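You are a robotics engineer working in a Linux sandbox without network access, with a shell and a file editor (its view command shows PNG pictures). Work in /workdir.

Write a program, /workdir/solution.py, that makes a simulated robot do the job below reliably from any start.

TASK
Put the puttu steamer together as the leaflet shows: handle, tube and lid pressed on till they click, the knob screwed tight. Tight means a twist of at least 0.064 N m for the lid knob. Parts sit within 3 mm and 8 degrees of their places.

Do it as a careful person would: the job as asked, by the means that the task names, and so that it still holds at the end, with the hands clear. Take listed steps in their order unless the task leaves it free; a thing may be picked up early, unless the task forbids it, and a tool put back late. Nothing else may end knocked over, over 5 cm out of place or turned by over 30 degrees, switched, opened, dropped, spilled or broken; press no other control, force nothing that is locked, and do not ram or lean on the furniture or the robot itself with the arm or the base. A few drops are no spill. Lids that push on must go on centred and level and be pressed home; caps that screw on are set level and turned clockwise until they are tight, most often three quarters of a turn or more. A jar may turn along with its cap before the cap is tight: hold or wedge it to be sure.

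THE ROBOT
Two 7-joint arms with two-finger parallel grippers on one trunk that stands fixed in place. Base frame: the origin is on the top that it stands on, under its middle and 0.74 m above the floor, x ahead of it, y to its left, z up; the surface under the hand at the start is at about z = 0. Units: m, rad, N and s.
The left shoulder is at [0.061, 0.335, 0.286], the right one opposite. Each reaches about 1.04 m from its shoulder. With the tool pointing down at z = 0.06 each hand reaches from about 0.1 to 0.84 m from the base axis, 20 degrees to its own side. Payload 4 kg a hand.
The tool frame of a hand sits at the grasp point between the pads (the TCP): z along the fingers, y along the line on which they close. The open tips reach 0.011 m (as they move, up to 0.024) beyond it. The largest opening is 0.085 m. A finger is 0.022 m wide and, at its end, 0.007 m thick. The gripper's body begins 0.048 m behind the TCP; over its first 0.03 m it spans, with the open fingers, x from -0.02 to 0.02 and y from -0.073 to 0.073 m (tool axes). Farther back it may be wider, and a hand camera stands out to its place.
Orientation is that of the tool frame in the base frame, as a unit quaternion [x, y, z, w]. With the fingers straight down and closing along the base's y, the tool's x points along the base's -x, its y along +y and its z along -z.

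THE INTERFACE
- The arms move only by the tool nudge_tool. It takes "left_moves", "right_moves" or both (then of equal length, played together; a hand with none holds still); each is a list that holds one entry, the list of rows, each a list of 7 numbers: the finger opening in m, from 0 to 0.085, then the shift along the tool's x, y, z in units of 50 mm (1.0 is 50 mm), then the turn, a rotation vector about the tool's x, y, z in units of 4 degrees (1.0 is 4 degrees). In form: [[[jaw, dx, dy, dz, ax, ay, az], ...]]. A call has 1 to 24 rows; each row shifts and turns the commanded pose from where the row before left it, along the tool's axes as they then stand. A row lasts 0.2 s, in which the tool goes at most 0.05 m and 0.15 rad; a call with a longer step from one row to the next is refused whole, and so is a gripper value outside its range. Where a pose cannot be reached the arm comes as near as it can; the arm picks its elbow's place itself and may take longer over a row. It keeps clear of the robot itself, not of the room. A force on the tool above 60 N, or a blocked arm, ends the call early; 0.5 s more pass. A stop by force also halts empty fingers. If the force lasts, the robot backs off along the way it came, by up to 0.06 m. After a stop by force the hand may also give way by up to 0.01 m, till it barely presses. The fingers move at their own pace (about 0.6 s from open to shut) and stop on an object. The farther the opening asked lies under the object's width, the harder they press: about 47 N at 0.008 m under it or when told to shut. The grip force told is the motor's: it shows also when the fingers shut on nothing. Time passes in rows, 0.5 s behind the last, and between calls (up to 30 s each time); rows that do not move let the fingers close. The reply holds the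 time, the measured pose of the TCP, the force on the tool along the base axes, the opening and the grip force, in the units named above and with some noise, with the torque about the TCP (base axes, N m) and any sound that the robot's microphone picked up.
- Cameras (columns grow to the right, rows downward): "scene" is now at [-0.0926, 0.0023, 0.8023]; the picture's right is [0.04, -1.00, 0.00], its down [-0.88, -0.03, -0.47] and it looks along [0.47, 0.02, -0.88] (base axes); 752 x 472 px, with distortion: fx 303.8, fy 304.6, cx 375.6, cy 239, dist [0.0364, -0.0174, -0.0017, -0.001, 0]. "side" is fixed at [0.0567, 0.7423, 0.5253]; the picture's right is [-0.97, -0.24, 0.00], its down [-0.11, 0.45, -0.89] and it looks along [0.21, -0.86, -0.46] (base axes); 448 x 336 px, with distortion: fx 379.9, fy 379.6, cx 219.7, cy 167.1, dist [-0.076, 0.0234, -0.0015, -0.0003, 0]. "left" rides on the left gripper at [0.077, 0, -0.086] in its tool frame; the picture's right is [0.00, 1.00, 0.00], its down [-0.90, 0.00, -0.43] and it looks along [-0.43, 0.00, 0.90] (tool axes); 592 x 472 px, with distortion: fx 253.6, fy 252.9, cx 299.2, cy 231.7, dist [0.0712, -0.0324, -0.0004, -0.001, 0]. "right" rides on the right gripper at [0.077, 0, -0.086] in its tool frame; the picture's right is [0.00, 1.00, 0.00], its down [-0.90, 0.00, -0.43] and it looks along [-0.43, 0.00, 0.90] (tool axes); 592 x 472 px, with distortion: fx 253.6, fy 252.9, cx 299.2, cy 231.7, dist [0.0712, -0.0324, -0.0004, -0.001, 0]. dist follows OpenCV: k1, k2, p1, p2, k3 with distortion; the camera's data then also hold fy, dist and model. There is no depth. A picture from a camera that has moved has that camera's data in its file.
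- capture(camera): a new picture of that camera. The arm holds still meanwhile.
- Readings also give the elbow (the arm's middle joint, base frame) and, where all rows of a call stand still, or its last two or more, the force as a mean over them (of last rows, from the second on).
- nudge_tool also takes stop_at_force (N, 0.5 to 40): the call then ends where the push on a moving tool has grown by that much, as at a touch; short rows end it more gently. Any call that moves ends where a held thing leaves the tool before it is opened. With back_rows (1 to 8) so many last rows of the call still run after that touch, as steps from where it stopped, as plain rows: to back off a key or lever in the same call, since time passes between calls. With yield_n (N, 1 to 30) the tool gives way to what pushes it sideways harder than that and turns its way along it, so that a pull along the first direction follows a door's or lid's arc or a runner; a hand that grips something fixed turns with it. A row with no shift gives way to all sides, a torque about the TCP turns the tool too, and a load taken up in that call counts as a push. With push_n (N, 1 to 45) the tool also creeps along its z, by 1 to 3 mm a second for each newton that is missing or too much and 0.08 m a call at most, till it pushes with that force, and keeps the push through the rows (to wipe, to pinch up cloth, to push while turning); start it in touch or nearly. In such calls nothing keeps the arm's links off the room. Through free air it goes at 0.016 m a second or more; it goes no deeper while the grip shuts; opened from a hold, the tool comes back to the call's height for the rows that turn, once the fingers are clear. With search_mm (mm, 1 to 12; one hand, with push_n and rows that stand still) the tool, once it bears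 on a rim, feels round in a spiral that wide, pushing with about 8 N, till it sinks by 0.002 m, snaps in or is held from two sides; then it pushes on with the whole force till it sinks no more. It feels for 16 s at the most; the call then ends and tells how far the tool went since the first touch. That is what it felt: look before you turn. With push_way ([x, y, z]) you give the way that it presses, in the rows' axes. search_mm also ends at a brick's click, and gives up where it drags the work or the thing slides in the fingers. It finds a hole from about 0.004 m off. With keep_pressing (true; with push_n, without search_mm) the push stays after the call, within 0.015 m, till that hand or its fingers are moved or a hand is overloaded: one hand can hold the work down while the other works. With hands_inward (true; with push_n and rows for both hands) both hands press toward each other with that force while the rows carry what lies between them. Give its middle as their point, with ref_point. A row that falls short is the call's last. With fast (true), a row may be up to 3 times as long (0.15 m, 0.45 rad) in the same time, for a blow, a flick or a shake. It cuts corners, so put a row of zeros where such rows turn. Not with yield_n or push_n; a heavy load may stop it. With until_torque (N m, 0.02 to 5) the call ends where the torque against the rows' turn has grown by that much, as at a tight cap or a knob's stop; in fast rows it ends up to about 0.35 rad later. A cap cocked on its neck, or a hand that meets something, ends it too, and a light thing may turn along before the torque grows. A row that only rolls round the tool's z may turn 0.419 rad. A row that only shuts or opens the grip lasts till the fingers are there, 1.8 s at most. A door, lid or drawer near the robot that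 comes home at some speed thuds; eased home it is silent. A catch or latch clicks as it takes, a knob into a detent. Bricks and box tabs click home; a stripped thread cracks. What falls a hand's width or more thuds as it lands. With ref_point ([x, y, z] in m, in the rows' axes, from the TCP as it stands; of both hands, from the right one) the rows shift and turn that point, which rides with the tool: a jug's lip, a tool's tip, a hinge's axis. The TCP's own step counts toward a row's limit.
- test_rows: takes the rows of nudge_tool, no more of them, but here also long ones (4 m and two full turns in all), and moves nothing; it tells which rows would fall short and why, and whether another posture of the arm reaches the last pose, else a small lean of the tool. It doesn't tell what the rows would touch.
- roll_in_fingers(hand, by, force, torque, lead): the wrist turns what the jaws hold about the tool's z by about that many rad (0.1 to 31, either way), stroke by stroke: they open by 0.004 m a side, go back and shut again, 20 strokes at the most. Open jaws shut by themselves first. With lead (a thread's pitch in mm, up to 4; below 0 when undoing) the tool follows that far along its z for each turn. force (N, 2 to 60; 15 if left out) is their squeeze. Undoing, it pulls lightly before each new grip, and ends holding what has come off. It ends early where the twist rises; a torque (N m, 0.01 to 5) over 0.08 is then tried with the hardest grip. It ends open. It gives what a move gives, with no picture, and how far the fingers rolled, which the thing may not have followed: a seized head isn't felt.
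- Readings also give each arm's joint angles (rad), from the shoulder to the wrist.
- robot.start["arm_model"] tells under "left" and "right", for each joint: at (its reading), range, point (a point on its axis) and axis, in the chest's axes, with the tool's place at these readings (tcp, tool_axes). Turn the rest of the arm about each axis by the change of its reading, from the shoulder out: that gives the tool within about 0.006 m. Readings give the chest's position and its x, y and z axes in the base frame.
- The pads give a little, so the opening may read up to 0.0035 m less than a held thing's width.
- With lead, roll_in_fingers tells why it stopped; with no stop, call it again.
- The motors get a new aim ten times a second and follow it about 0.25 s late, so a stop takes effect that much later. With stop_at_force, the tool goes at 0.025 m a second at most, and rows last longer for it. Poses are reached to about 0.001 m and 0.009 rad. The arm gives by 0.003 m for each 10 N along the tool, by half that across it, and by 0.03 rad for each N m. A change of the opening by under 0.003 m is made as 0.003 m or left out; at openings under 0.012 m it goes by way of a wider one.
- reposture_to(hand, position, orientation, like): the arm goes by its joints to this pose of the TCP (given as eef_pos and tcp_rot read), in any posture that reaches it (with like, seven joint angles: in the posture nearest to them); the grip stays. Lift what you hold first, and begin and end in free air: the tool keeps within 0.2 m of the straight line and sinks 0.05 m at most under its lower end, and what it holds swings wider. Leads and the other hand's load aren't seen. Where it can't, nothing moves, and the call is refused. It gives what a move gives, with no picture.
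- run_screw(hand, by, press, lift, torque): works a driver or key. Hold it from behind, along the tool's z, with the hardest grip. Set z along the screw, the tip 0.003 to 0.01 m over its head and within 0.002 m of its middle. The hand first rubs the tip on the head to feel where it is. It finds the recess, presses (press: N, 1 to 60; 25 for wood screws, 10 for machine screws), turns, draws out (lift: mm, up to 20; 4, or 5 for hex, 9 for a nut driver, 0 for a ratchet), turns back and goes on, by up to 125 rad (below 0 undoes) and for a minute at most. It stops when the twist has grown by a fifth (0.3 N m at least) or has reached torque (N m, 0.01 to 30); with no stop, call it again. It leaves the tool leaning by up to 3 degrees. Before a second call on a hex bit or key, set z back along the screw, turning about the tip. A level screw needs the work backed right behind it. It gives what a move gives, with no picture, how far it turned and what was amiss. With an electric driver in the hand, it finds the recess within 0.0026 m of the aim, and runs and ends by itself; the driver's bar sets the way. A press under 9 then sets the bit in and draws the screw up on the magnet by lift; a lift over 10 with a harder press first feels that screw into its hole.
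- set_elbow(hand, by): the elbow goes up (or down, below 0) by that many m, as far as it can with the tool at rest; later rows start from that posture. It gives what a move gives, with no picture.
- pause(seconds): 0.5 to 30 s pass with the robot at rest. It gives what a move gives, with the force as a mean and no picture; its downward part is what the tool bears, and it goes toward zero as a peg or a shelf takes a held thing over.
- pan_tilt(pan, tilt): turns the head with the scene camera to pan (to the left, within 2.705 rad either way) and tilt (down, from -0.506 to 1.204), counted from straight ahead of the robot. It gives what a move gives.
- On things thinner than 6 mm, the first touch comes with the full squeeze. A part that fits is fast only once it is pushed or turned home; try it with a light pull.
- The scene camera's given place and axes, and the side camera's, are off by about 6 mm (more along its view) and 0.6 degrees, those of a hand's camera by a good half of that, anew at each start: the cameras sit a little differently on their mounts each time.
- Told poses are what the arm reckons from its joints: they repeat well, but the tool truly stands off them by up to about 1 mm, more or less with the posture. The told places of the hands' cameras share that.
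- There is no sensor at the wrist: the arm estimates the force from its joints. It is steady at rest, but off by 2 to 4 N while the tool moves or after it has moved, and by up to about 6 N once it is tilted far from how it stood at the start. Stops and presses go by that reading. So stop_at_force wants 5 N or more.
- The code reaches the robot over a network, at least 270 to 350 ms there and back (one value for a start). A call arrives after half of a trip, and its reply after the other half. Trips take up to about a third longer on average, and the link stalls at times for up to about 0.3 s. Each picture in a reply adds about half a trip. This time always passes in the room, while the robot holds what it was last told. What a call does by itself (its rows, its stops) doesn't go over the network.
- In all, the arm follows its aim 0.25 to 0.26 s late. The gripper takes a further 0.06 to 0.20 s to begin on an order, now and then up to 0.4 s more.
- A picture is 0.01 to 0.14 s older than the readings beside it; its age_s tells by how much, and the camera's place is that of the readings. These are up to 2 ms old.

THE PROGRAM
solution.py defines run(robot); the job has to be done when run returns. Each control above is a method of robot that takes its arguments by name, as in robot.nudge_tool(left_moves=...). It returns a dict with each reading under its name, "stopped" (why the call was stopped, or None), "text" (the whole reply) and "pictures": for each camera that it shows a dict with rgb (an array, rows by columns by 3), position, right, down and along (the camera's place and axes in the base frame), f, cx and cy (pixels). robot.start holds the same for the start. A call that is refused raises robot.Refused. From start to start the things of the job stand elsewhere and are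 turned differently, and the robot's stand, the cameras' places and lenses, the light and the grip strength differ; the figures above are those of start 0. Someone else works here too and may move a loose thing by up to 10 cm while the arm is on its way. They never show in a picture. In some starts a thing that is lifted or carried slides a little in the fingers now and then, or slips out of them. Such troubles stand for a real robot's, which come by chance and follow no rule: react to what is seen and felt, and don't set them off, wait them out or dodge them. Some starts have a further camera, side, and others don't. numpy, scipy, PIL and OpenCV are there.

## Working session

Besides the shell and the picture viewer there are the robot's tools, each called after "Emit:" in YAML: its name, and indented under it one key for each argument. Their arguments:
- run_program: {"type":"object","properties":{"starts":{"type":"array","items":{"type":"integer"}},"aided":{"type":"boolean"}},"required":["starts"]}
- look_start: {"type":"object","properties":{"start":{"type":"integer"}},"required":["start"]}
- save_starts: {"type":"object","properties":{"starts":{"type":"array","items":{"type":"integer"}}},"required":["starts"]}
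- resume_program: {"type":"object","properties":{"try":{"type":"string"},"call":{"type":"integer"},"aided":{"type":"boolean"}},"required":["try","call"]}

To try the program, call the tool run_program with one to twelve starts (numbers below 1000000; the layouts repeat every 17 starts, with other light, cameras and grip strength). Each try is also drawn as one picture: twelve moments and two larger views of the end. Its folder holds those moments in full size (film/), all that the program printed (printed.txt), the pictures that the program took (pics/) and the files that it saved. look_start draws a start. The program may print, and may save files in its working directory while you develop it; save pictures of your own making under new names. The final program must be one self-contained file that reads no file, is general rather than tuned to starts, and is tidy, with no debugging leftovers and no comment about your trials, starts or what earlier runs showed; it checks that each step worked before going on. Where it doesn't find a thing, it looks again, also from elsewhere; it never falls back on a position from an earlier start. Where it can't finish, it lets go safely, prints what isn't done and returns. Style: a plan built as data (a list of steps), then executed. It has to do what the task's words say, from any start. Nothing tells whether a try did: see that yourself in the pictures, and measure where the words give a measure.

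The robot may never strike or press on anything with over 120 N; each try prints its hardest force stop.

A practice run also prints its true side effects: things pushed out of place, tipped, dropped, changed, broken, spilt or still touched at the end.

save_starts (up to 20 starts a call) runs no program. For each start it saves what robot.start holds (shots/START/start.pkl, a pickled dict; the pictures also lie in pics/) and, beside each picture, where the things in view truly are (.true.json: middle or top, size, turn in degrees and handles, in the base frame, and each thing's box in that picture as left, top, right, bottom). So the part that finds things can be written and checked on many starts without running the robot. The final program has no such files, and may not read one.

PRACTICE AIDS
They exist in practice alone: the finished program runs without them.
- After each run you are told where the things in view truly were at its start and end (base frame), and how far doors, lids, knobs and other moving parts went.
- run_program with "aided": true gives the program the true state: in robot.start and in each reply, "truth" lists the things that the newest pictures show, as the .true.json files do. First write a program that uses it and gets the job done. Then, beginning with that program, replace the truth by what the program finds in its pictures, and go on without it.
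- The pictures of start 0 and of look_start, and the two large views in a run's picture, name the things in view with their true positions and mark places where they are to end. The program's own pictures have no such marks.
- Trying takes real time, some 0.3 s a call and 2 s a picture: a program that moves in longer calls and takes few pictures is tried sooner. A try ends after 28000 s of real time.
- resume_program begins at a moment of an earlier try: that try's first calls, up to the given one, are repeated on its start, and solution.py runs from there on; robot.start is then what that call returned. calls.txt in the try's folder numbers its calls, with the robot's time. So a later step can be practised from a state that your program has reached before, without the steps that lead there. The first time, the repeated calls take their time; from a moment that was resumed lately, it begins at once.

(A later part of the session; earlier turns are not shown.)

View /workdir/runs/029_start2/film.png

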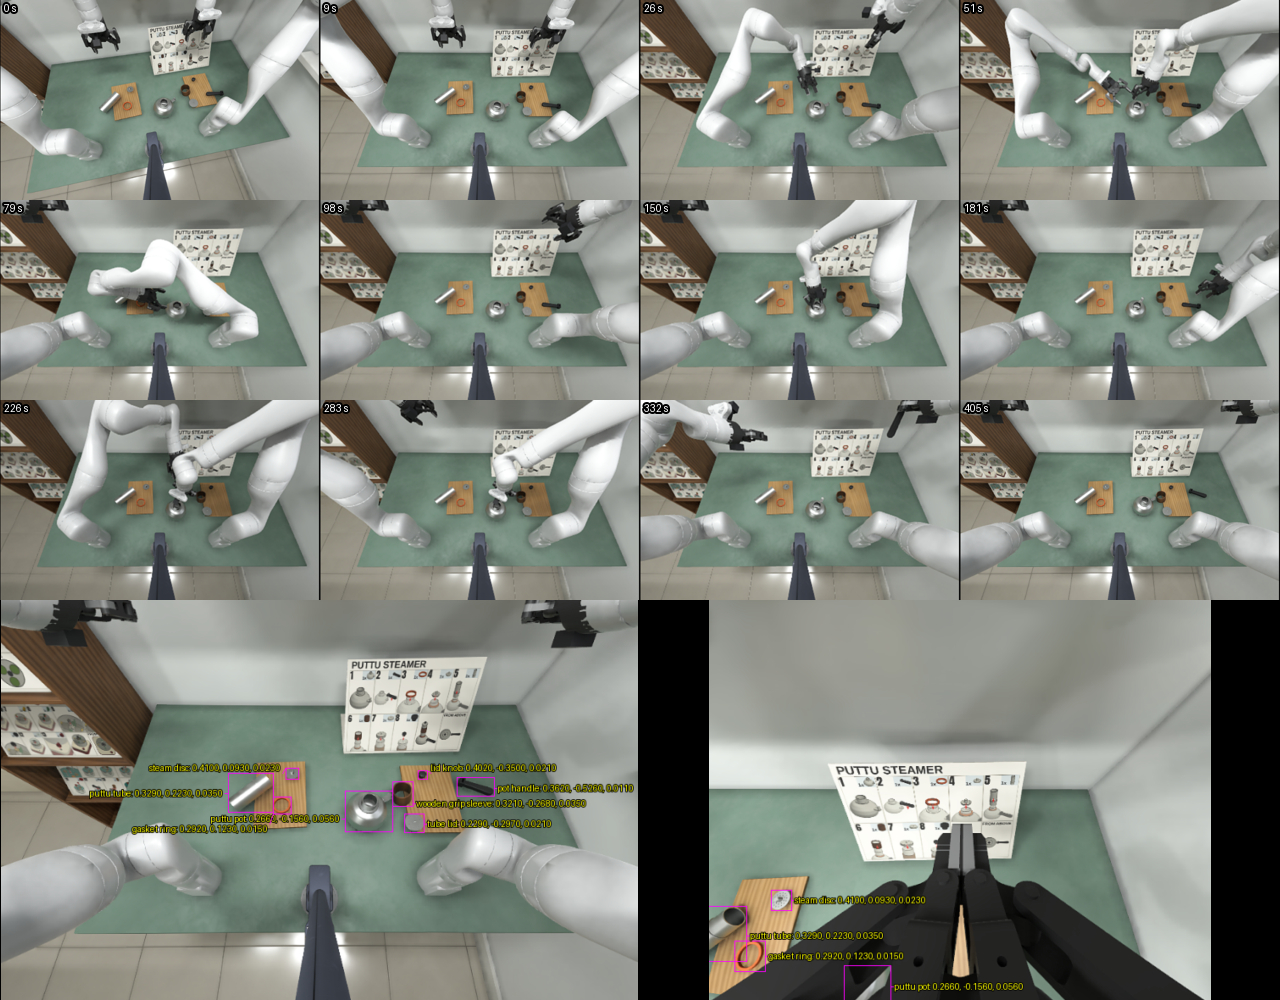

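```bash
cd /workdir; wc -l src/*.py; cat src/a_head.py src/b_solids.py src/c_parts.py
```

```text
   105 src/a_head.py
   205 src/b_solids.py
    97 src/c_parts.py
    79 src/d_kin.py
    82 src/e_hand.py
    71 src/f_room.py
   290 src/g_arm.py
   123 src/h_view.py
   144 src/i_fit.py
   168 src/j_search.py
    85 src/k_look.py
   228 src/l_eyes.py
   187 src/m_hands.py
   263 src/n_job.py
    49 src/o_plan.py
  2176 total
import contextlib
import copy
import functools
import itertools
from collections import namedtuple

import cv2
import numpy as np
from scipy.spatial.distance import cdist
from scipy.spatial.transform import Rotation

MM = 0.001
DEG = np.pi / 180
X, Y, Z = np.eye(3)
HANDS = ("left", "right")


# ---------------------------------------------------------------- rigid poses

def length(v):
    return np.sqrt(np.einsum("...i,...i", v, v))


def unit(v):
    v = np.asarray(v, float)
    return v / np.maximum(length(v), 1e-12)[..., None]


def pose(p=(0, 0, 0), R=np.eye(3)):
    """A pose, or a stack of them, from places and axes."""
    T = np.zeros(np.broadcast_shapes(np.shape(p)[:-1], np.shape(R)[:-2]) + (4, 4))
    T[..., :3, :3], T[..., :3, 3], T[..., 3, 3] = R, p, 1
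    return T


def rotation(rotvec):
    return cv2.Rodrigues(np.asarray(rotvec, float).reshape(3, 1))[0]


def rotvec(R):
    return Rotation.from_matrix(R[:3, :3]).as_rotvec()


def turn(axis, angle):
    return pose(R=rotation(np.asarray(axis, float) * angle))


def twist(v):
    """The pose of a small motion: three shifts, then a rotation vector."""
    return pose(v[:3], rotation(v[3:6]))


def untwist(T):
    return np.r_[T[:3, 3], rotvec(T)]


def inverse(T):
    return pose(-T[:3, :3].T @ T[:3, 3], T[:3, :3].T)


def apply(T, points):
    return np.asarray(points) @ T[:3, :3].T + T[:3, 3]


def shifted(T, d):
    """One pose or a stack of them, moved by d in the base's axes."""
    return pose(T[..., :3, 3] + d, T[..., :3, :3])


def backed(T, distance):
    """One pose or a stack of them, moved back along its own z."""
    return T @ pose(-distance * Z)


def angle_between(a, b):
    return np.arccos(np.clip(np.sum(unit(a) * unit(b), axis=-1), -1, 1))


def swing(a, b):
    """The least rotation that takes direction a to direction b."""
    axis = np.cross(a, b)
    if length(axis) < 1e-9:
        axis = np.cross(a, X if abs(unit(a)[0]) < 0.9 else Y)
    return rotation(unit(axis) * angle_between(a, b))


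def frame(z, x):
    """Axes whose z is given and whose x is as near to the given x as can be."""
    z = unit(z)
    y = unit(np.cross(z, x))
    return np.stack(np.broadcast_arrays(np.cross(y, z), y, z), -1)


def heading(angle):
    return np.stack([np.cos(angle), np.sin(angle), 0.0 * angle], -1)


def gap(A, B):
    """The distance and the angle between two poses."""
    return length(A[:3, 3] - B[:3, 3]), length(rotvec(A[:3, :3].T @ B[:3, :3]))


def between(A, B, s):
    R = A[:3, :3] @ rotation(s * rotvec(A[:3, :3].T @ B[:3, :3]))
    return pose((1 - s) * A[:3, 3] + s * B[:3, 3], R)


# ---------------------------------------------------------------- solids

class Outline:
    """A plane figure (loops of corners, in m, solid on their left) with its signed distance."""

    RIM = 25 * MM

    def __init__(self, *loops):
        self.loops = [np.asarray(loop, float) for loop in loops]
        corners = np.vstack(self.loops)
        self.low, self.high = corners.min(0) - self.RIM, corners.max(0) + self.RIM
        self.cell = max(0.2 * MM, np.sqrt(np.prod(self.high - self.low)) / 500)
        solid = np.zeros(np.ceil((self.high - self.low) / self.cell).astype(int)[::-1] + 2, np.uint8)
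        cv2.fillPoly(solid, [np.round((loop - self.low) / self.cell * 16).astype(np.int32)
                             for loop in self.loops], 1, shift=4)
        outside, inside = (cv2.distanceTransform(m, cv2.DIST_L2, cv2.DIST_MASK_PRECISE)
                           for m in (1 - solid, solid))
        self.table = np.where(solid, 1 - inside, outside) * self.cell

    def distance(self, q):
        near = np.clip(q, self.low, self.high)
        cell = ((near - self.low) / self.cell + 0.5).astype(int)
        d, beyond = self.table[cell[..., 1], cell[..., 0]], length(q - near)
        return np.where(beyond > 0, np.sqrt(d * d + beyond * (beyond + 2 * self.RIM)), d)


def outward(a, b):
    d = unit(b - a)
    return np.stack([d[..., 1], -d[..., 0]], -1)


def spaced(a, b, pitch):
    count = int(np.ceil(length(b - a) / pitch))
    return a + np.outer((np.arange(count) + 0.5) / count, b - a)


class Lathe:
    """A solid of revolution about z, from the (radius, height) corners of its section in mm."""

    def __init__(self, section):
        self.a = np.array(section, float) * MM
        self.b = np.roll(self.a, -1, 0)
        self.outline = Outline(np.where(self.a[:, :1] > 0, self.a, self.a - [5 * MM, 0]))

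    def distance(self, p):
        return self.outline.distance(np.stack([np.hypot(p[..., 0], p[..., 1]), p[..., 2]], -1))

    @functools.cache
    def lines(self, pitch):
        """Rows of (angle, radius, height, normals before and after) on the rims, and of points on the flanks."""
        rims, flanks = [], []
        normals = outward(self.a, self.b)
        for a, b, before, n in zip(self.a, self.b, np.roll(normals, 1, 0), normals):
            if a[0] > 0:
                angles = np.linspace(0, 2 * np.pi, max(12, int(2 * np.pi * a[0] / pitch)), endpoint=False)
                rims += [(angle, *a, *before, *n) for angle in angles]
            if min(a[0], b[0]) > 0 and n[0] > 0.1:
                flanks += [(*p, *n) for p in spaced(a, b, pitch)]
        return np.array(rims).T, np.array(flanks).T

    def edges(self, eye, pitch):
        """Points, directions and outward normals of the sharp rims, and of the outline seen from eye."""
        (angle, r, z, ar, az, br, bz), (fr, fz, nr, nz) = self.lines(pitch)
        out = eye[0] * np.cos(angle) + eye[1] * np.sin(angle) - r
        grazed = (ar * out + az * (eye[2] - z)) * (br * out + bz * (eye[2] - z)) < 0
        keep = grazed | (ar * br + az * bz < np.cos(35 * DEG))
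        found = [self.ring(angle[keep], r[keep], z[keep], unit(np.c_[ar + br, az + bz][keep]).T)]
        c = (nr * fr - nz * (eye[2] - fz)) / (nr * max(np.hypot(*eye[:2]), 1e-6))
        ok = abs(c) < 0.98
        for side in (-1, 1):
            angle = np.arctan2(eye[1], eye[0]) + side * np.arccos(c[ok])
            found.append(self.ring(angle, fr[ok], fz[ok], (nr[ok], nz[ok]), (-nz[ok], nr[ok])))
        return [np.vstack(column) for column in zip(*found)]

    @staticmethod
    def ring(angle, r, z, normal=(0, 0), way=None):
        c, s, one = np.cos(angle), np.sin(angle), np.ones_like(angle)
        along = (-s, c, 0 * one) if way is None else (way[0] * c, way[0] * s, way[1] * one)
        return [np.column_stack(v) for v in
                ((r * c, r * s, z * one), along, (normal[0] * c, normal[0] * s, normal[1] * one))]

    def skin(self, pitch):
        section = np.vstack([self.a] + [spaced(a, b, pitch) for a, b in zip(self.a, self.b) if a[0] + b[0] > 0])
        return np.vstack([self.ring(np.linspace(0, 2 * np.pi, 1 + int(2 * np.pi * r / pitch), False), r, z)[0]
                          for r, z in section])

    def pieces(self, pitch):
        """Sets of points whose hulls together hold the solid."""
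        points = self.skin(pitch)
        cuts = np.linspace(points[:, 2].min(), points[:, 2].max(), 2 + len(self.a) // 5)
        return [points[(points[:, 2] > a - pitch) & (points[:, 2] < b + pitch)] for a, b in itertools.pairwise(cuts)]


class Prism:
    """A plane figure (loops of corners in mm) drawn out along z between two heights in mm."""

    def __init__(self, loops, low, high):
        self.outline = Outline(*(np.array(loop, float) * MM for loop in loops))
        self.low, self.high = low * MM, high * MM

    def distance(self, p):
        flat = self.outline.distance(p[..., :2])
        tall = np.maximum(self.low - p[..., 2], p[..., 2] - self.high)
        return np.minimum(np.maximum(flat, tall), 0) + np.hypot(np.maximum(flat, 0), np.maximum(tall, 0))

    @functools.cache
    def lines(self, pitch):
        found = []
        for loop in self.outline.loops:
            for before, a, b in zip(np.roll(loop, 1, 0), loop, np.roll(loop, -1, 0)):
                n, m = np.r_[outward(a, b), 0], np.r_[outward(before, a), 0]
                lines = [(np.r_[a, self.low], np.r_[b, self.low], n - Z),
                         (np.r_[a, self.high], np.r_[b, self.high], n + Z)]
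                if np.cross(m, n)[2] > 0.5:
                    lines.append((np.r_[a, self.low], np.r_[a, self.high], n + m))
                found += [(p, unit(q1 - q0), unit(normal))
                          for q0, q1, normal in lines for p in spaced(q0, q1, pitch)]
        return list(np.array(found).transpose(1, 0, 2))

    def edges(self, eye, pitch):
        return self.lines(pitch)

    def skin(self, pitch):
        corners = np.vstack(self.outline.loops)
        spans = zip(np.r_[corners.min(0), self.low], np.r_[corners.max(0), self.high])
        grid = np.stack(np.meshgrid(*(np.linspace(a, b, 2 + int((b - a) / pitch)) for a, b in spans)), -1)
        grid = grid.reshape(-1, 3)
        return np.vstack([grid[abs(self.distance(grid) + pitch / 2) < pitch / 2 + self.outline.cell],
                          self.lines(pitch)[0]])

    def pieces(self, pitch):
        return [np.vstack([self.lines(pitch)[0], *([(*p, self.low), (*p, self.high)] for p in self.outline.loops[0])])]


def rectangle(x0, x1, y0, y1):
    return [(x0, y0), (x1, y0), (x1, y1), (x0, y1)]


def block(x0, x1, y0, y1, z0, z1):
    return Prism([rectangle(x0, x1, y0, y1)], z0, z1)


class Moved:
    """A solid at a pose."""

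    def __init__(self, solid, T):
        self.solid, self.T, self.back = solid, T, inverse(T)

    def distance(self, p):
        return self.solid.distance(apply(self.back, p))

    def edges(self, eye, pitch):
        points, ways, normals = self.solid.edges(apply(self.back, eye), pitch)
        return apply(self.T, points), ways @ self.T[:3, :3].T, normals @ self.T[:3, :3].T

    def skin(self, pitch):
        return apply(self.T, self.solid.skin(pitch))

    def pieces(self, pitch):
        return [apply(self.T, piece) for piece in self.solid.pieces(pitch)]


class Shape:
    """A rigid thing made of solids."""

    def __init__(self, *solids, pitch=4 * MM):
        self.solids, self.skins = solids, {}
        self.points = self.skin(pitch)
        self.corners = [piece for s in solids for piece in s.pieces(2 * pitch)]
        self.centre = (self.points.min(0) + self.points.max(0)) / 2
        self.radius = length(self.points - self.centre).max() + MM

    def distance(self, p):
        return np.min([s.distance(p) for s in self.solids], 0)

    def edges(self, eye, pitch):
        return [np.vstack(column) for column in zip(*(s.edges(eye, pitch) for s in self.solids))]

    def skin(self, pitch):
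        if pitch not in self.skins:
            self.skins[pitch] = np.vstack([s.skin(pitch) for s in self.solids])
        return self.skins[pitch]

    def pieces(self, pitch):
        return self.corners

    def hides(self, points, eye):
        """Which points have some of this shape between them and the eye (all in its own axes)."""
        way = unit(eye - points)
        mid = np.sum((self.centre - points) * way, 1)
        room = self.radius ** 2 - np.sum((self.centre - points) ** 2, 1) + mid ** 2
        half = np.sqrt(np.maximum(room, 0))
        t, end = np.maximum(mid - half, 0), np.minimum(mid + half, length(eye - points))
        hidden = np.zeros(len(points), bool)
        live = np.flatnonzero((room > 0) & (t < end))
        for step in range(40):
            if not len(live):
                break
            d = self.distance(points[live] + way[live] * t[live, None])
            hidden[live] = d <= 0
            t[live] += np.maximum(d, (0.6 + 0.1 * step) * MM)
            live = live[(d > 0) & (t[live] < end[live])]
        return hidden


# ---------------------------------------------------------------- the steamer's parts (sizes in mm)

def pipe(inner, outer, height):
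    return Lathe([(inner, 0), (outer, 0), (outer, height), (inner, height)])


SHAPES = {
    "pot": Shape(
        Lathe([(0, 0), (42, 0), (52, 6), (60, 14), (64, 24), (65, 34), (63.6, 44), (60.3, 54), (54, 64), (47.5, 72),
               (36, 79), (28, 82), (30, 82), (30, 87.5), (23, 87.5), (23, 112), (20.2, 112), (20.2, 85.5), (0, 85.5)]),
        block(59, 88, -9, 9, 52.5, 57.7), block(79.4, 84.4, -7, 7, 57.7, 75.6)),
    "handle": Shape(
        Prism([rectangle(-8, 8, -13, 13), rectangle(-2.9, 2.9, -7.4, 7.4)[::-1]], 0, 22),
        Prism([[(8, -8), (93, -12.1), (102, -7), (102, 7), (93, 12.1), (8, 8)]], 0, 16)),
    "ring": Shape(pipe(23.2, 29, 9)),
    "disc": Shape(Lathe([(0, 0), (18.5, 0), (18.5, 6.7), (22.3, 6.7), (22.3, 9), (6, 9), (6, 25), (0, 25)])),
    "tube": Shape(Lathe([(23.4, 0), (26, 0), (26, 38), (28.4, 38), (28.4, 42.5), (26, 42.5), (26, 140), (23.4, 140)])),
    "sleeve": Shape(pipe(26.7, 30, 58)),
    "lid": Shape(Lathe([(26.4, 0), (29.4, 0), (29.4, 12), (2.5, 12), (2.5, 20), (0, 20), (0, 10), (26.4, 10)])),
    "knob": Shape(Lathe([(2.8, 0), (7.7, 0), (7.7, 10), (12.6, 10), (12.6, 19.7), (0, 22), (0, 9), (2.8, 9)])),
    "board": Shape(block(-85, 85, -125, 125, 0, 10), pitch=20 * MM),
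    "leaflet": Shape(Moved(Prism([[(0, 0), (191, 0), (135, 265)]], -210, 210), turn(X, 90 * DEG)), pitch=20 * MM),
}

# An upright tube mirrors the table: only its mouth has the colour of steel.
MOUTH = Lathe([(0, 139), (26, 139), (26, 140), (0, 140)]).skin(4 * MM)

FINISHES = {"leaflet": "paper", "pot": "steel", "tube": "steel", "ring": "orange", "sleeve": "brown",
            "handle": "black", "lid": "steel", "disc": "steel", "knob": "black", "board": "board"}
THINGS = ("leaflet", "pot", "tube", "ring", "sleeve", "handle", "disc", "lid", "knob")
STANDING = ("leaflet", "pot", "board")
ROUND = ("ring", "disc", "tube", "sleeve", "lid", "knob")
EITHER_WAY = ("ring", "sleeve")


def swerve(name, A, B):
    """By how much two poses of a thing differ in their turn; a round part's turn about its own axis is none."""
    angle = angle_between(A[:3, 2], B[:3, 2]) if name in ROUND else gap(A, B)[1]
    return min(angle, np.pi - angle) if name in EITHER_WAY else angle


def tipped(tilts, step):
    """The axes of a round part at these tilts, in directions a step apart (degrees)."""
    return [rotation(heading(angle) * tilt * DEG) for tilt in tilts
            for angle in np.linspace(0, 2 * np.pi, max(1, round(360 * np.sin(tilt * DEG) / step)), endpoint=False)]


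def turned(yaws, rolls=(0,)):
    return [rotation(Z * yaw * DEG) @ rotation(X * roll * DEG) for roll in rolls for yaw in yaws]


WAYS_TO_LIE = {
    "leaflet": turned(range(-18, 19, 3)), "board": turned(range(0, 180, 5)), "pot": turned(range(0, 360, 10)),
    "handle": turned(range(0, 360, 6), (0, 90, 180, 270)), "tube": tipped((0, 91, 180), 8),
    "ring": tipped((0, 18, 36), 16), "sleeve": tipped((0, 14, 90), 15), "lid": tipped((0, 18, 36, 90, 162), 18),
    "disc": tipped((0, 28, 60, 135, 160), 22), "knob": tipped((0, 25, 66, 90, 155, 180), 24),
}

# Where each part goes: how far out from the pot's axis; the height of its foot where it begins to engage, where it
# can be let go and where it is home; and by how much it may stand higher since it is soft.
Seat = namedtuple("Seat", "out entry loose home give", defaults=(0,))
SEATS = {name: Seat(*np.array(sizes) * MM) for name, sizes in {
    "handle": (82, 75.6, 61.5, 58), "ring": (0, 112, 109.5, 87.5, 3), "disc": (0, 112, 105.3, 105.3),
    "tube": (0, 114.3, 98, 97), "sleeve": (0, 237, 139.5, 139.5), "lid": (0, 237, 228.3, 227),
    "knob": (0, 248, 243.5, 239.5)}.items()}

# Where the pads may meet a thing: the point between them, its width there, the opening to come with, how far the
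# tips go past the point, the fingers' leans from straight down (degrees, the most wanted first) and a cost.
Pinch = namedtuple("Pinch", "point width opening bite leans cost closing way", defaults=(0, Y, -Z))
PINCHES = {
    "handle": [Pinch((0, 0, 15), 26, 46, 6, (0, 20, -20, 45, -45, 135, 180, 225)),
               Pinch((55, 0, 8), 22, 44, 4, (0, 45, -45, 135, 180, 225), 2),
               Pinch((55, 0, 8), 16, 40, 5, (0, 30, -30, 150, 180, 210), 2, Z, Y)],
    "ring": [Pinch((0, 26.1, 5), 7, 25, 2.7, (0,)), Pinch((0, 26.1, 5), 7, 25, 2.7, (20,), 6)],
    "disc": [Pinch((0, 0, 19), 12, 32, 6, (0, 20, 45, 70, 90)), Pinch((0, 0, 3), 37, 60, 3, (180, 160, 135), 2),
             Pinch((0, 0, 8), 44.6, 66, 4, (0, 30, 60, 90, 120, 150, 180), 3)],
    "tube": [Pinch((0, 0, 100), 52, 85, 12, (60, 75, 45, 90, 120)), Pinch((0, 0, 130), 52, 80, 10, (0, 25)),
             Pinch((0, 0, 72), 52, 85, 12, (75, 60, 90, 120), 1), Pinch((0, 0, 14), 52, 80, 10, (180, 135, 90), 2)],
    "sleeve": [Pinch((0, 0, 50), 60, 82, 8, (0, 25)), Pinch((0, 0, 36), 60, 85, 9, (45, 65, 90, 120), 1)],
    "lid": [Pinch((0, 0, 7), 58.8, 82, 4, (0, 180)), Pinch((0, 0, 7), 58.8, 82, 6, (45, 90, 135), 2)],
    "knob": [Pinch((0, 0, 16), 26, 46, 4.5, (0, 25, 45, 65)), Pinch((0, 0, 5), 15.4, 38, 2.5, (180, 160, 135), 2),
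             Pinch((0, 0, 15), 26, 46, 4, (90, 135, 180), 3)],
    "neck": [Pinch((0, 0, 102), 46, 70, 6, (25, 40, 55))],
    "shaft": [Pinch((145, 0, 66), 23, 44, 6, (0, 30, -30, 55))],
    "stack": [Pinch((0, 0, 119), 52, 80, 10, (70, 80)), Pinch((0, 0, 212), 52, 80, 10, (90, 80), 1)],
}

# Where the other hand holds the steamer while a part is felt onto its seat.
HOLDS = {"handle": "neck", "ring": "shaft", "disc": "shaft", "tube": "shaft", "sleeve": "stack", "lid": "stack",
         "knob": "stack"}

# How the fingertips press a part home: their opening and the height of its top over its foot.
Press = namedtuple("Press", "opening top")
PRESSES = {"handle": Press(0, 22 * MM), "ring": Press(49 * MM, 8.5 * MM), "tube": Press(42 * MM, 140 * MM),
           "lid": Press(30 * MM, 12 * MM)}
```

```bash
cd /workdir; cat src/l_eyes.py src/k_look.py
```

```text
# ---------------------------------------------------------------- keeping track of the things

def likeness(body, finish, views, others):
    """How much what shows of a body has the colour of this finish."""
    points, values = apply(body.T, body.shape.skin(2 * MM)), []
    for view in views:
        seen = points[view.shows(points)]
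        for shape, T in [(body.shape, body.T), *others]:
            seen = seen[~shape.hides(apply(inverse(T), seen + MM * unit(view.eye - seen)), apply(inverse(T), view.eye))]
        if len(seen):
            values.extend(view.sample(view.finishes[finish], view.project(seen)[None])[0])
    return np.mean(values) if values else 0.0


class Eyes(Cameras):
    """Finds the things and keeps the room's poses true to the pictures."""

    def update(self, views, names, near=None):
        """Find these things anew, the known ones only where they lie near a place and show in a view."""
        room = self.room
        for name in names:
            if name in room.mounted or any(arm.load and arm.load.name == name for arm in self.rig.arms):
                continue
            place = room.centre(name) if name in room.poses else None
            if place is not None and (near is not None and length(place - near) > 0.2
                                      or not any(view.shows(place[None])[0] for view in views)):
                continue
            search = Search(room, name, views)
            find = search.find if near is None or name in STANDING else search.measure
            for body in map(find, [None] if place is None else [place, None]):
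                if body and body.likely:
                    room.poses[name] = body.T
                    break

    def find_boards(self, views):
        self.room.boards = []
        while len(self.room.boards) < 4 and (body := Search(self.room, "board", views).find()) and body.likeness > 0.4:
            self.room.boards.append(body.T)

    def calibrate(self):
        """Learn how the cameras truly sit on their mounts, from views of the pot from all sides."""
        room, views = self.room, []
        self.mounts.update({camera: np.eye(4) for camera in self.mounts})
        for arm in self.rig.arms:
            own, target = [], room.poses["pot"][:3, 3] + 0.08 * Z
            for _ in range(4):
                own.append(self.look(target, 0.2, (15, 35, 50), unlike(own, target, roll=1.2), "pot", arm))
            views += own
        overview = self.glance()
        for reaches in ((12, 10, 8, 6, 5, 4, 3, 2, 2), (4, 3, 2, 2)):
            pot = Search(room, "pot", views).measure(room.centre("pot"))
            if pot is None:
                break
            boards = [Body(SHAPES["board"], T, UPRIGHT) for T in room.boards]
            fit([pot, *boards], overview + views, room.solids(but=("pot",)), reaches, calibrate=True)
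            room.poses["pot"], room.boards = pot.T, [board.T for board in boards]
        if pot is None or not pot.plain:
            room.poses.pop("pot")
            raise Trouble("the views of the pot do not agree")
        return overview + views

    def study(self, name, place):
        """Look at a place from two sides; the views, if they plainly show the thing there or close by."""
        room, views, distance = self.room, [], 0.15 + self.room.shape(name).radius
        for _ in range(5):
            views.append(self.look(place, distance, (10, 25, 40), unlike(views, place), name))
            body = Search(room, name, views).measure(place, aloft=place[2] > 0.08 and name != "pot")
            if not (body and body.plain):
                views = views[-1:]
                body = Search(room, name, views).measure()
                if not (body and body.likely):
                    break
            place, room.poses[name] = body.centre, body.T
            close = sum(length(view.eye - place) < 1.7 * distance for view in views)
            if close > (1 if body.sure and body.lead > 10 else 2):
                return None if self.mistaken(name, body, views) else views
        return None

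    def mistaken(self, name, body, views):
        """Whether another part of like colour and size fits a body's place better; it is then noted there."""
        room = self.room
        del room.poses[name]
        for other in set(SEATS) - {name, *room.mounted}:
            if name != "pot" and rivals(name, other) and abs(SHAPES[other].radius - body.shape.radius) < 16 * MM:
                rival = Search(room, other, views).measure(body.centre)
                if rival and length(rival.centre - body.centre) < 0.015 and rival.evidence > body.evidence:
                    room.poses[other] = rival.T
                    return True
        room.poses[name] = body.T
        return False

    def leads(self, name):
        """Places where a thing may be, each from a wider search than the one before."""
        room, tried = self.room, []
        if name in room.poses:
            yield room.centre(name)
        elif name in SEATS and "pot" in room.poses:
            self.inspect(name)
            if name in room.poses or name in room.mounted:
                yield room.centre(name) if name in room.poses else None
        for gather in (self.glance, self.roam):
            room.poses.pop(name, None)
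            views = gather()
            for _ in range(3):
                if body := Search(room, name, views, tried).find():
                    tried.append(body.centre)
                    yield body.centre

    def locate(self, name):
        """Measure closely where a thing is, and its neighbours; the views that did it."""
        for place in self.leads(name):
            if name in self.room.mounted:
                return []
            if views := self.study(name, place):
                if name != "pot":
                    self.update(views, [other for other in THINGS[1:] if other != name], place)
                return views
        for other in SEATS:
            self.room.poses.pop(other, None)
        raise Trouble(f"the {name} is nowhere to be seen")

    def stirs(self, name, before):
        """Whether a thing moves by itself: whether its part of the scene camera's view changes more than the table."""
        table = before.within(*self.room.bounds) * before.unmasked > 0.5
        thing = before.cover(SHAPES[name], self.room.poses[name]) > 0
        for view in self.snap(*["scene"] * 3) if thing.any() else ():
            change = np.log((view.image.mean(2) + 8) / (before.image.mean(2) + 8))
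            change = abs(cv2.GaussianBlur(change - np.median(change), (0, 0), 0.8))
            if np.percentile(change[thing], 97) > 2.5 * np.percentile(change[table], 97):
                return True
        return False

    def spot(self, name, view, within=0.04):
        """Find a thing by one view alone, close to where it was."""
        place = self.room.centre(name)
        body = Search(self.room, name, [view]).measure(place)
        if not (body and body.plain and length(body.centre - place) < within):
            raise Trouble(f"the {name} is not where it was")
        self.room.poses[name] = body.T

    def steamer(self, views, spread, others=()):
        """The steamer where it was, free to shift only in those directions that these views tell well."""
        body = Body(self.room.steamer, self.room.poses["pot"])
        rays = [unit(body.centre - view.eye)[:2] for view in views if len(body.edges(view, others).points) > 60]
        told, ways = np.linalg.eigh(sum((np.eye(2) - np.outer(ray, ray) for ray in rays), np.zeros((2, 2))))
        body.axes = frame(Z, np.r_[ways[:, 0], 0])
        body.spread = np.r_[np.where(told > 0.35, spread[:2], 0.03 * MM), spread[2:]]
        return body

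    def confirm(self, name, views):
        """Check that a thing still is where it was, in the last of these views too, and measure it with them all."""
        room = self.room
        body = self.steamer(views, UNMOVED) if name == "pot" else Body(SHAPES[name], room.poses[name])
        fit([body], views, room.solids(but=(name,)))
        if not body.plain:
            raise Trouble(f"the {name} is not where it was")
        room.poses[name] = body.T

    def watch_seat(self, arm):
        """Bring the other hand's camera to see the held part and its seat from the side, and measure both."""
        name, views = arm.load.name, self.snap(arm.hand)
        mouth = self.room.seat(name, SEATS[name].entry + 0.01)

        def slantwise(cameras):
            x, y, _ = apply(inverse(mouth), cameras[:, :3, 3]).T
            return 10 * abs(np.arctan2(abs(y), x) - 40 * DEG)

        wish = slantwise if name == "handle" else unlike(views, mouth[:3, 3], 70 * DEG)
        self.gauge(arm, views + [self.look(mouth[:3, 3], 0.18, (55, 70, 80), wish, "pot", arm.other)])

    def gauge(self, arm, views, steamer=True):
        """Measure how the part sits in this arm's fingers, and with it the steamer."""
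        room, name, tool = self.room, arm.load.name, arm.tool
        pot = [self.steamer(views, UNMOVED, [(SHAPES[name], arm.held)])] if steamer else []
        others = room.solids(but=("pot",) if steamer else ())
        pads = pose((fingertip(arm.width) - 8 * MM) * Z)
        planned = inverse(arm.load.grasp.tool @ pads)
        slid = untwist(inverse(pads) @ arm.load.place @ inverse(planned)) * (1, 0, 1, 0, 1, 0)

        def guess(slide):
            return Body(SHAPES[name], tool @ pads @ twist(slid + slide) @ planned, GRIPPED, tool[:3, :3])

        part = guess(np.zeros(6))
        fit([part, *pot], views, others)
        if not part.sure:
            slides = itertools.product((-5 * MM, 0, 5 * MM), [0], (-4 * MM, 0, 4 * MM, 8 * MM), [0], (-0.2, 0, 0.2), [0])
            part = best_fit([guess(np.array(slide)) for slide in slides], views, room.solids())
            fit([part, *pot], views, others)
        if not all(body.plain for body in (part, *pot)):
            raise Trouble(f"the {name} or the steamer is not where it was")
        arm.load = arm.load._replace(place=inverse(tool) @ part.T)
        room.poses.update(("pot", body.T) for body in pot)

    def inspect(self, name, views=()):
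        """Count a part to the steamer only if views show it on its way home; tells whether they do."""
        if views and self.examine(name, views):
            return True
        target, views = self.room.seat(name, SEATS[name].entry)[:3, 3], []
        for _ in range(2):
            views.append(self.look(target, 0.2, (40, 55, 70), unlike(views, target, 60 * DEG), "pot"))
        if not self.examine(name, views) and name not in self.room.poses:
            body = Search(self.room, name, views).measure(target, aloft=True)
            if body and body.plain:
                self.room.poses[name] = body.T
        return name in self.room.mounted

    def examine(self, name, views):
        room, seat = self.room, SEATS[name]
        room.mount(name, None)
        others, trials = room.solids(but=("pot",)), []
        for height in (None, *np.linspace(seat.home, seat.entry, min(5, 2 + int((seat.entry - seat.home) / 0.007)))):
            part = [] if height is None else [Body(SHAPES[name], room.seat(name, height))]
            trials.append([self.steamer(views, UPRIGHT, [(SHAPES[name], room.seat(name, seat.home))]), *part])
            fit(trials[-1], views, others)
        steamer, *found = max(trials, key=lambda bodies: sum(body.evidence for body in bodies))
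        if steamer.plain:
            room.poses["pot"] = steamer.T
        for part in found:
            if FINISHES[name] != "steel":
                part.likeness = likeness(part, FINISHES[name], views, room.solids())
            (x, y, z), off = (inverse(room.seat(name, 0)) @ part.T)[:3, 3], swerve(name, part.T, room.poses["pot"])
            if part.plain and np.hypot(x, y) < 3 * MM and off < 10 * DEG and z < (seat.entry + seat.loose) / 2 + seat.give:
                room.mount(name, pose((seat.out, 0, seat.home if z < seat.home + 2.5 * MM else z)))
            elif part.plain:
                room.poses[name] = part.T
        return name in room.mounted


# ---------------------------------------------------------------- going to look

def directions(tilts, count):
    """Unit vectors at these angles from the vertical (in degrees), all round."""
    return np.array([np.cos(tilt * DEG) * Z + np.sin(tilt * DEG) * heading(2 * np.pi * k / count)
                     for tilt in tilts for k in range(count if tilt else 1)])


def unlike(views, target, angle=45 * DEG, roll=0):
    """A wish for a camera that sees the target from another side than these views do, and rolled against them."""
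    def wish(cameras):
        if not views:
            return 0
        aside = np.min([angle_between(cameras[:, :3, 3] - target, view.eye - target) for view in views], 0)
        rolled = np.min([angle_between(cameras[:, 2, :3], view.pose[2, :3]) for view in views], 0)
        return 8 * np.clip(angle - aside, 0, None) + 3 * np.clip(roll - rolled, 0, None)
    return wish


class Cameras:
    """Takes pictures, and brings a hand's camera to where it sees a thing well."""

    def __init__(self, rig):
        self.rig, self.room = rig, rig.room
        self.mounts = {camera: np.eye(4) for camera in ("scene", *HANDS)}

    def snap(self, *cameras):
        self.rig.call("pause", seconds=0.5)
        return [self.view(self.rig.robot.capture(camera=camera)["pictures"][camera], camera) for camera in cameras]

    def view(self, picture, camera):
        told = (self.rig.arms[HANDS.index(camera)].tool @ LENS if camera in HANDS
                else pose(picture["position"], frame(picture["along"], picture["right"])))
        fixed = self.rig.fixed
        balls = np.vstack([fixed[fixed[:, 2] < 0.4], *(arm.balls(bulk=arm.bulk(False)) for arm in self.rig.arms)])
        return View(picture, camera, told, self.mounts, balls)

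    def look(self, target, distance, tilts, wish=None, name=None, arm=None):
        """A picture of the target from about this distance, by the nearest free hand; wish rates camera poses."""
        free = [arm for arm in self.rig.arms if arm.load is None and arm.claim is None]
        for arm in [arm] if arm else sorted(free, key=lambda arm: length(arm.chain.shoulder - target)):
            if self.aim(arm, target, distance, tilts, wish, name):
                if arm.other.claim is None and self.hidden(target, apply(arm.tool, LENS[:3, 3]), arm.other.balls(), name):
                    arm.other.park()
                return self.snap(arm.hand)[0]
        raise Trouble("no camera can get a view")

    def aim(self, arm, target, distance, tilts, wish, name):
        obstacles, rolls = arm.obstacles(), heading(np.arange(12) * 30 * DEG + 0.1)
        eyes = target + np.vstack([directions(tilts, 12) * d for d in distance * np.array([1, 1.25, 1.6])])
        cameras = pose(eyes[:, None], frame(target - eyes[:, None], rolls)).reshape(-1, 4, 4)
        cost = [3 * length(eye - target) / distance + 6 * self.hidden(target, eye, obstacles, name) for eye in eyes]
        cost = np.repeat(cost, len(rolls)) + (wish(cameras) if wish else 0)
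        tools = cameras @ inverse(LENS)
        for group in np.array_split(np.argsort(cost, kind="stable"), 1 + len(cost) // 300):
            group = group[arm.hand_room(tools[group], arm.bulk(), obstacles) > ROOMY + 2 * MM]
            reach = arm.reach(tools[group], obstacles=obstacles)
            best = np.argsort(reach.cost + cost[group])[:min(3, np.isfinite(reach.cost).sum())]
            if any(arm.travel(reach.q[k]) for k in best):
                return True
        return False

    def hidden(self, target, eye, balls, name):
        """The share of the target's surroundings that the robot or other things hide from the eye."""
        points = target + 15 * MM * np.array([0 * X, X, -X, Y, -Y])
        covered = screened(points, eye, balls)
        for _, shape, T in self.room.things(but=(name, "board")):
            covered |= shape.hides(apply(inverse(T), points), apply(inverse(T), eye))
        return covered.mean()

    def glance(self):
        """The scene camera's view with the arms out of the way."""
        for arm in self.rig.arms:
            arm.park()
        return self.snap("scene")

    def roam(self):
        """Views of the whole table from the hands' cameras."""
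        views = []
        for arm, (x, y) in itertools.product(self.rig.arms, ((0.15, 0.12), (0.45, 0.15), (0.45, 0.48), (0.15, 0.45))):
            with contextlib.suppress(Trouble):
                views.append(self.look(np.array([x, y * arm.side, 0]), 0.36, (0, 15, 30), arm=arm))
        return views
```

```bash
cd /workdir; cat src/m_hands.py
```

```text
# ---------------------------------------------------------------- taking, passing and setting down

Grasp = namedtuple("Grasp", "cost tool width opening")
Target = namedtuple("Target", "poses lift")

SPINS = np.array([turn(Z, angle) for angle in np.arange(24) * 15 * DEG])


def spins(name):
    """The turns about a thing's own axis that make no difference to it."""
    return SPINS[:1] if name in ("handle", "shaft") else SPINS


@functools.cache
def grasps(name):
    """The ways to hold a thing, with the tool's pose in the thing's axes, the most wanted first."""
    found = []
    for pinch in PINCHES[name]:
        width, opening = pinch.width * MM, pinch.opening * MM
        for lean, side in itertools.product(pinch.leans, (1, -1)):
            way = rotation(pinch.closing * lean * DEG) @ pinch.way
            tool = pose(np.array(pinch.point) * MM - way * (fingertip(width) - pinch.bite * MM),
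                        frame(way, side * np.cross(pinch.closing, way)))
            if way[2] < -0.5:
                lowest = apply(tool, hand_balls(width)[:, :3])[:, 2].min()
                tool = shifted(tool, max(0, 2.3 * MM - lowest) * Z)
            balls = carried(tool[None], hand_balls(opening))[0]
            if name not in SHAPES or (SHAPES[name].distance(balls[:, :3]) - balls[:, 3]).min() > 1.5 * MM:
                found.append(Grasp(pinch.cost + min(abs(lean - pinch.leans[0]), 90) / 25 + 0.4 * tool[2, 0],
                                   tool, width, opening))
    return sorted(found, key=lambda grasp: grasp.cost)


def cheapest(options):
    return min(options, key=lambda option: option.cost, default=None)


class Hands:
    """Picks parts up, passes them from hand to hand and sets them down."""

    def __init__(self, rig, eyes):
        self.rig, self.room, self.eyes, self.arms = rig, rig.room, eyes, rig.arms

    def go(self, options):
        """Travel to the start of the first of these options that can be reached."""
        for option in options[:3]:
            if option.arm.travel(option.q, option.stages):
                return option
        raise Trouble("an arm finds no way")

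    def leaves(self, arm, grasp, target, since=None):
        """The ways to bring a part in this grasp to its target and let go."""
        return arm.options(grasp, target.poses @ grasp.tool, pose(target.lift * Z), leaving=True, since=since)

    def choose(self, name, target):
        """The best way to take a part so that it can go to its target, by way of the other hand if need be."""
        direct, spare = [], []
        for grasp in grasps(name):
            if direct and grasp.cost + 2.5 > cheapest(direct).cost:
                break
            for arm in self.arms:
                tools = self.room.poses[name] @ spins(name) @ grasp.tool
                for take in arm.options(grasp, tools, pose(0.08 * Z), (name,))[:1]:
                    leave = cheapest(self.leaves(arm, grasp, target, take.q))
                    if leave:
                        direct.append(take._replace(cost=take.cost + leave.cost - grasp.cost))
                    else:
                        spare.append(take)
        passable = (take for take in sorted(spare, key=lambda take: take.cost)
                    if any(self.partners(take.arm.other, name, take.grasp, target)))
        if take := cheapest(direct) or next(passable, None):
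            return take
        raise Trouble(f"no hand can get at the {name}")

    def fetch(self, name, target, views):
        """Pick a part up; the arm that holds it."""
        take = self.choose(name, target)
        arm, grasp = take.arm, take.grasp._replace(tool=inverse(self.room.poses[name]) @ take.stages[2])
        arm.grip(grasp.opening)
        self.go([take])
        arm.move(take.stages[1])
        if views:
            self.eyes.confirm(name, views + self.eyes.snap(arm.hand))
        else:
            self.eyes.spot(name, *self.eyes.snap(arm.hand), within=0.015)
        self.close_on(arm, grasp, self.room.poses[name])
        arm.load = Load(name, inverse(arm.tool) @ self.room.poses.pop(name), grasp)
        arm.move(shifted(arm.aimed, 0.03 * Z), 0.006)
        arm.withdraw()
        return arm

    def close_on(self, arm, grasp, T):
        """Bring the open fingers round a thing at this pose and shut them on it."""
        tool = T @ grasp.tool
        arm.place(backed(tool, 0.022))
        if arm.feel(tool, 0.004, 9) and gap(arm.tool, tool)[0] > 2.5 * MM:
            raise Trouble("the fingers met something on their way")
        arm.grip(0)
        if abs(arm.width - grasp.width) > 4 * MM:
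            arm.grip(grasp.opening)
            raise Trouble("the fingers did not close on the thing as planned")

    def partners(self, taker, name, held, target):
        """The grasps with which an arm can take a part out of the other hand and bring it to its target."""
        giving = np.vstack([*carried(np.array([backed(held.tool, d) for d in (0, 0.02)]), hand_balls(held.opening)),
                            carried(held.tool[None], hand_balls(held.width))[0]])
        for grasp in grasps(name):
            tools = spins(name) @ grasp.tool
            room = np.min([apart(carried(backed(tools, back), hand_balls(opening)), giving).min(1) for back, opening in
                           ((0, grasp.width), (0, grasp.opening), (0.02, grasp.opening))], 0)
            if room.max() > 2 * MM and self.leaves(taker, grasp, target):
                for k in np.argsort(-room)[:2]:
                    if room[k] > 2 * MM:
                        yield grasp._replace(tool=tools[k])

    def meeting(self, giver, grasp):
        """A posture for each arm in which the other hand faces the held part with this grasp, or None."""
        taker, fixed, opened = giver.other, self.rig.fixed, hand_balls(grasp.opening)
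        places = np.array(list(itertools.product((0.28, 0.36, 0.44), (-0.15, 0, 0.15), (0.14, 0.22, 0.3, 0.38))))
        turns = frame(directions((90, 115, 140), 12)[:, None], directions((20, 70, 110, 160), 3)).reshape(-1, 3, 3)
        mine = pose(places[:, None], turns).reshape(-1, 4, 4)
        theirs = mine @ giver.load.place @ grasp.tool
        cost = 4 * mine[:, 2, 3] + sum(angle_between(tools[:, :3, 2], (0.3, -arm.side, -0.3)) ** 2
                                       for arm, tools in ((giver, mine), (taker, theirs)))
        for group in np.array_split(np.argsort(cost)[:3000], 10):
            group = group[giver.hand_room(backed(mine[group], 0.03), giver.bulk(), fixed) > ROOMY]
            group = group[giver.hand_room(mine[group], giver.bulk(), fixed) > ROOMY]
            group = group[taker.hand_room(backed(theirs[group], 0.07), opened, fixed) > ROOMY]
            giving = giver.reach(mine[group], [backed(mine[group], 0.05)], fixed)
            taking = taker.reach(backed(theirs[group], 0.07), [theirs[group]], fixed)
            total = giving.cost + taking.cost + cost[group]
            for k in np.argsort(total)[:np.isfinite(total).sum()]:
                links = taker.sweep(taking.q[k], [theirs[group[k]]], opened[-20:])
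                if apart(links, giver.balls(giving.q[k])).min() > ROOMY:
                    return giving.q[k], taking.q[k]
        return None

    def hand_over(self, giver, target):
        """Pass the held part to the other hand, which holds it in a better way; that hand's arm."""
        taker, name = giver.other, giver.load.name
        held = giver.load.grasp._replace(tool=inverse(giver.load.place))
        plans = ((grasp, self.meeting(giver, grasp)) for grasp in self.partners(taker, name, held, target))
        grasp, postures = next((plan for plan in itertools.islice(plans, 6) if plan[1]), (None, None))
        if grasp is None or not giver.travel(postures[0]):
            raise Trouble(f"the hands cannot meet to pass the {name}")
        giver.claim = giver.balls()
        taker.grip(grasp.opening)
        if not taker.travel(postures[1]):
            raise Trouble(f"the hands cannot meet to pass the {name}")
        self.eyes.gauge(giver, self.eyes.snap(*HANDS), steamer=False)
        taker.move(backed(giver.held @ grasp.tool, 0.04))
        self.eyes.gauge(giver, self.eyes.snap(*HANDS), steamer=False)
        self.close_on(taker, grasp, giver.held)
        taker.load = Load(name, inverse(taker.tool) @ giver.held, grasp)
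        giver.release(held.opening)
        giver.withdraw()
        return taker

    def bring(self, arm, target):
        """Carry the held part to above its target; the option by which it goes on."""
        for _ in range(2):
            grasp = arm.load.grasp._replace(tool=inverse(arm.load.place))
            if options := self.leaves(arm, grasp, target):
                return self.go(options)
            arm = self.hand_over(arm, target)
        raise Trouble(f"the {arm.load.name} cannot be brought to its place")

    def free_spot(self, name, side):
        """A target where a part can stand on the bare table, away from everything and on this side."""
        places = np.array(list(itertools.product(np.arange(0.25, 0.5, 0.02), np.arange(-0.5, 0.5, 0.02), [0])))
        room = np.min([shape.distance(apply(inverse(T), places + 5 * MM * Z)) - (0.07 if other != "board" else 0)
                       for other, shape, T in self.room.things(but=(name,))], 0)
        room = np.minimum(room, np.minimum(places[:, 1] - self.room.right, self.room.left - places[:, 1]) - 0.08)
        merit = np.minimum(room, 0.06) - 0.05 * length(places - (0.4, 0.42 * side, 0))
        return Target(pose(places[merit.argmax()] + 3 * MM * Z) @ SPINS, 0.08)

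    def set_down(self, arm, target):
        """Stand the held part on the table and let go."""
        option = self.bring(arm, target)
        arm, name = option.arm, option.arm.load.name
        arm.place(shifted(option.stages[1], 0.01 * Z))
        arm.feel(shifted(option.stages[1], -0.012 * Z))
        self.room.poses[name] = arm.held
        arm.release(option.grasp.opening)
        arm.withdraw()
```

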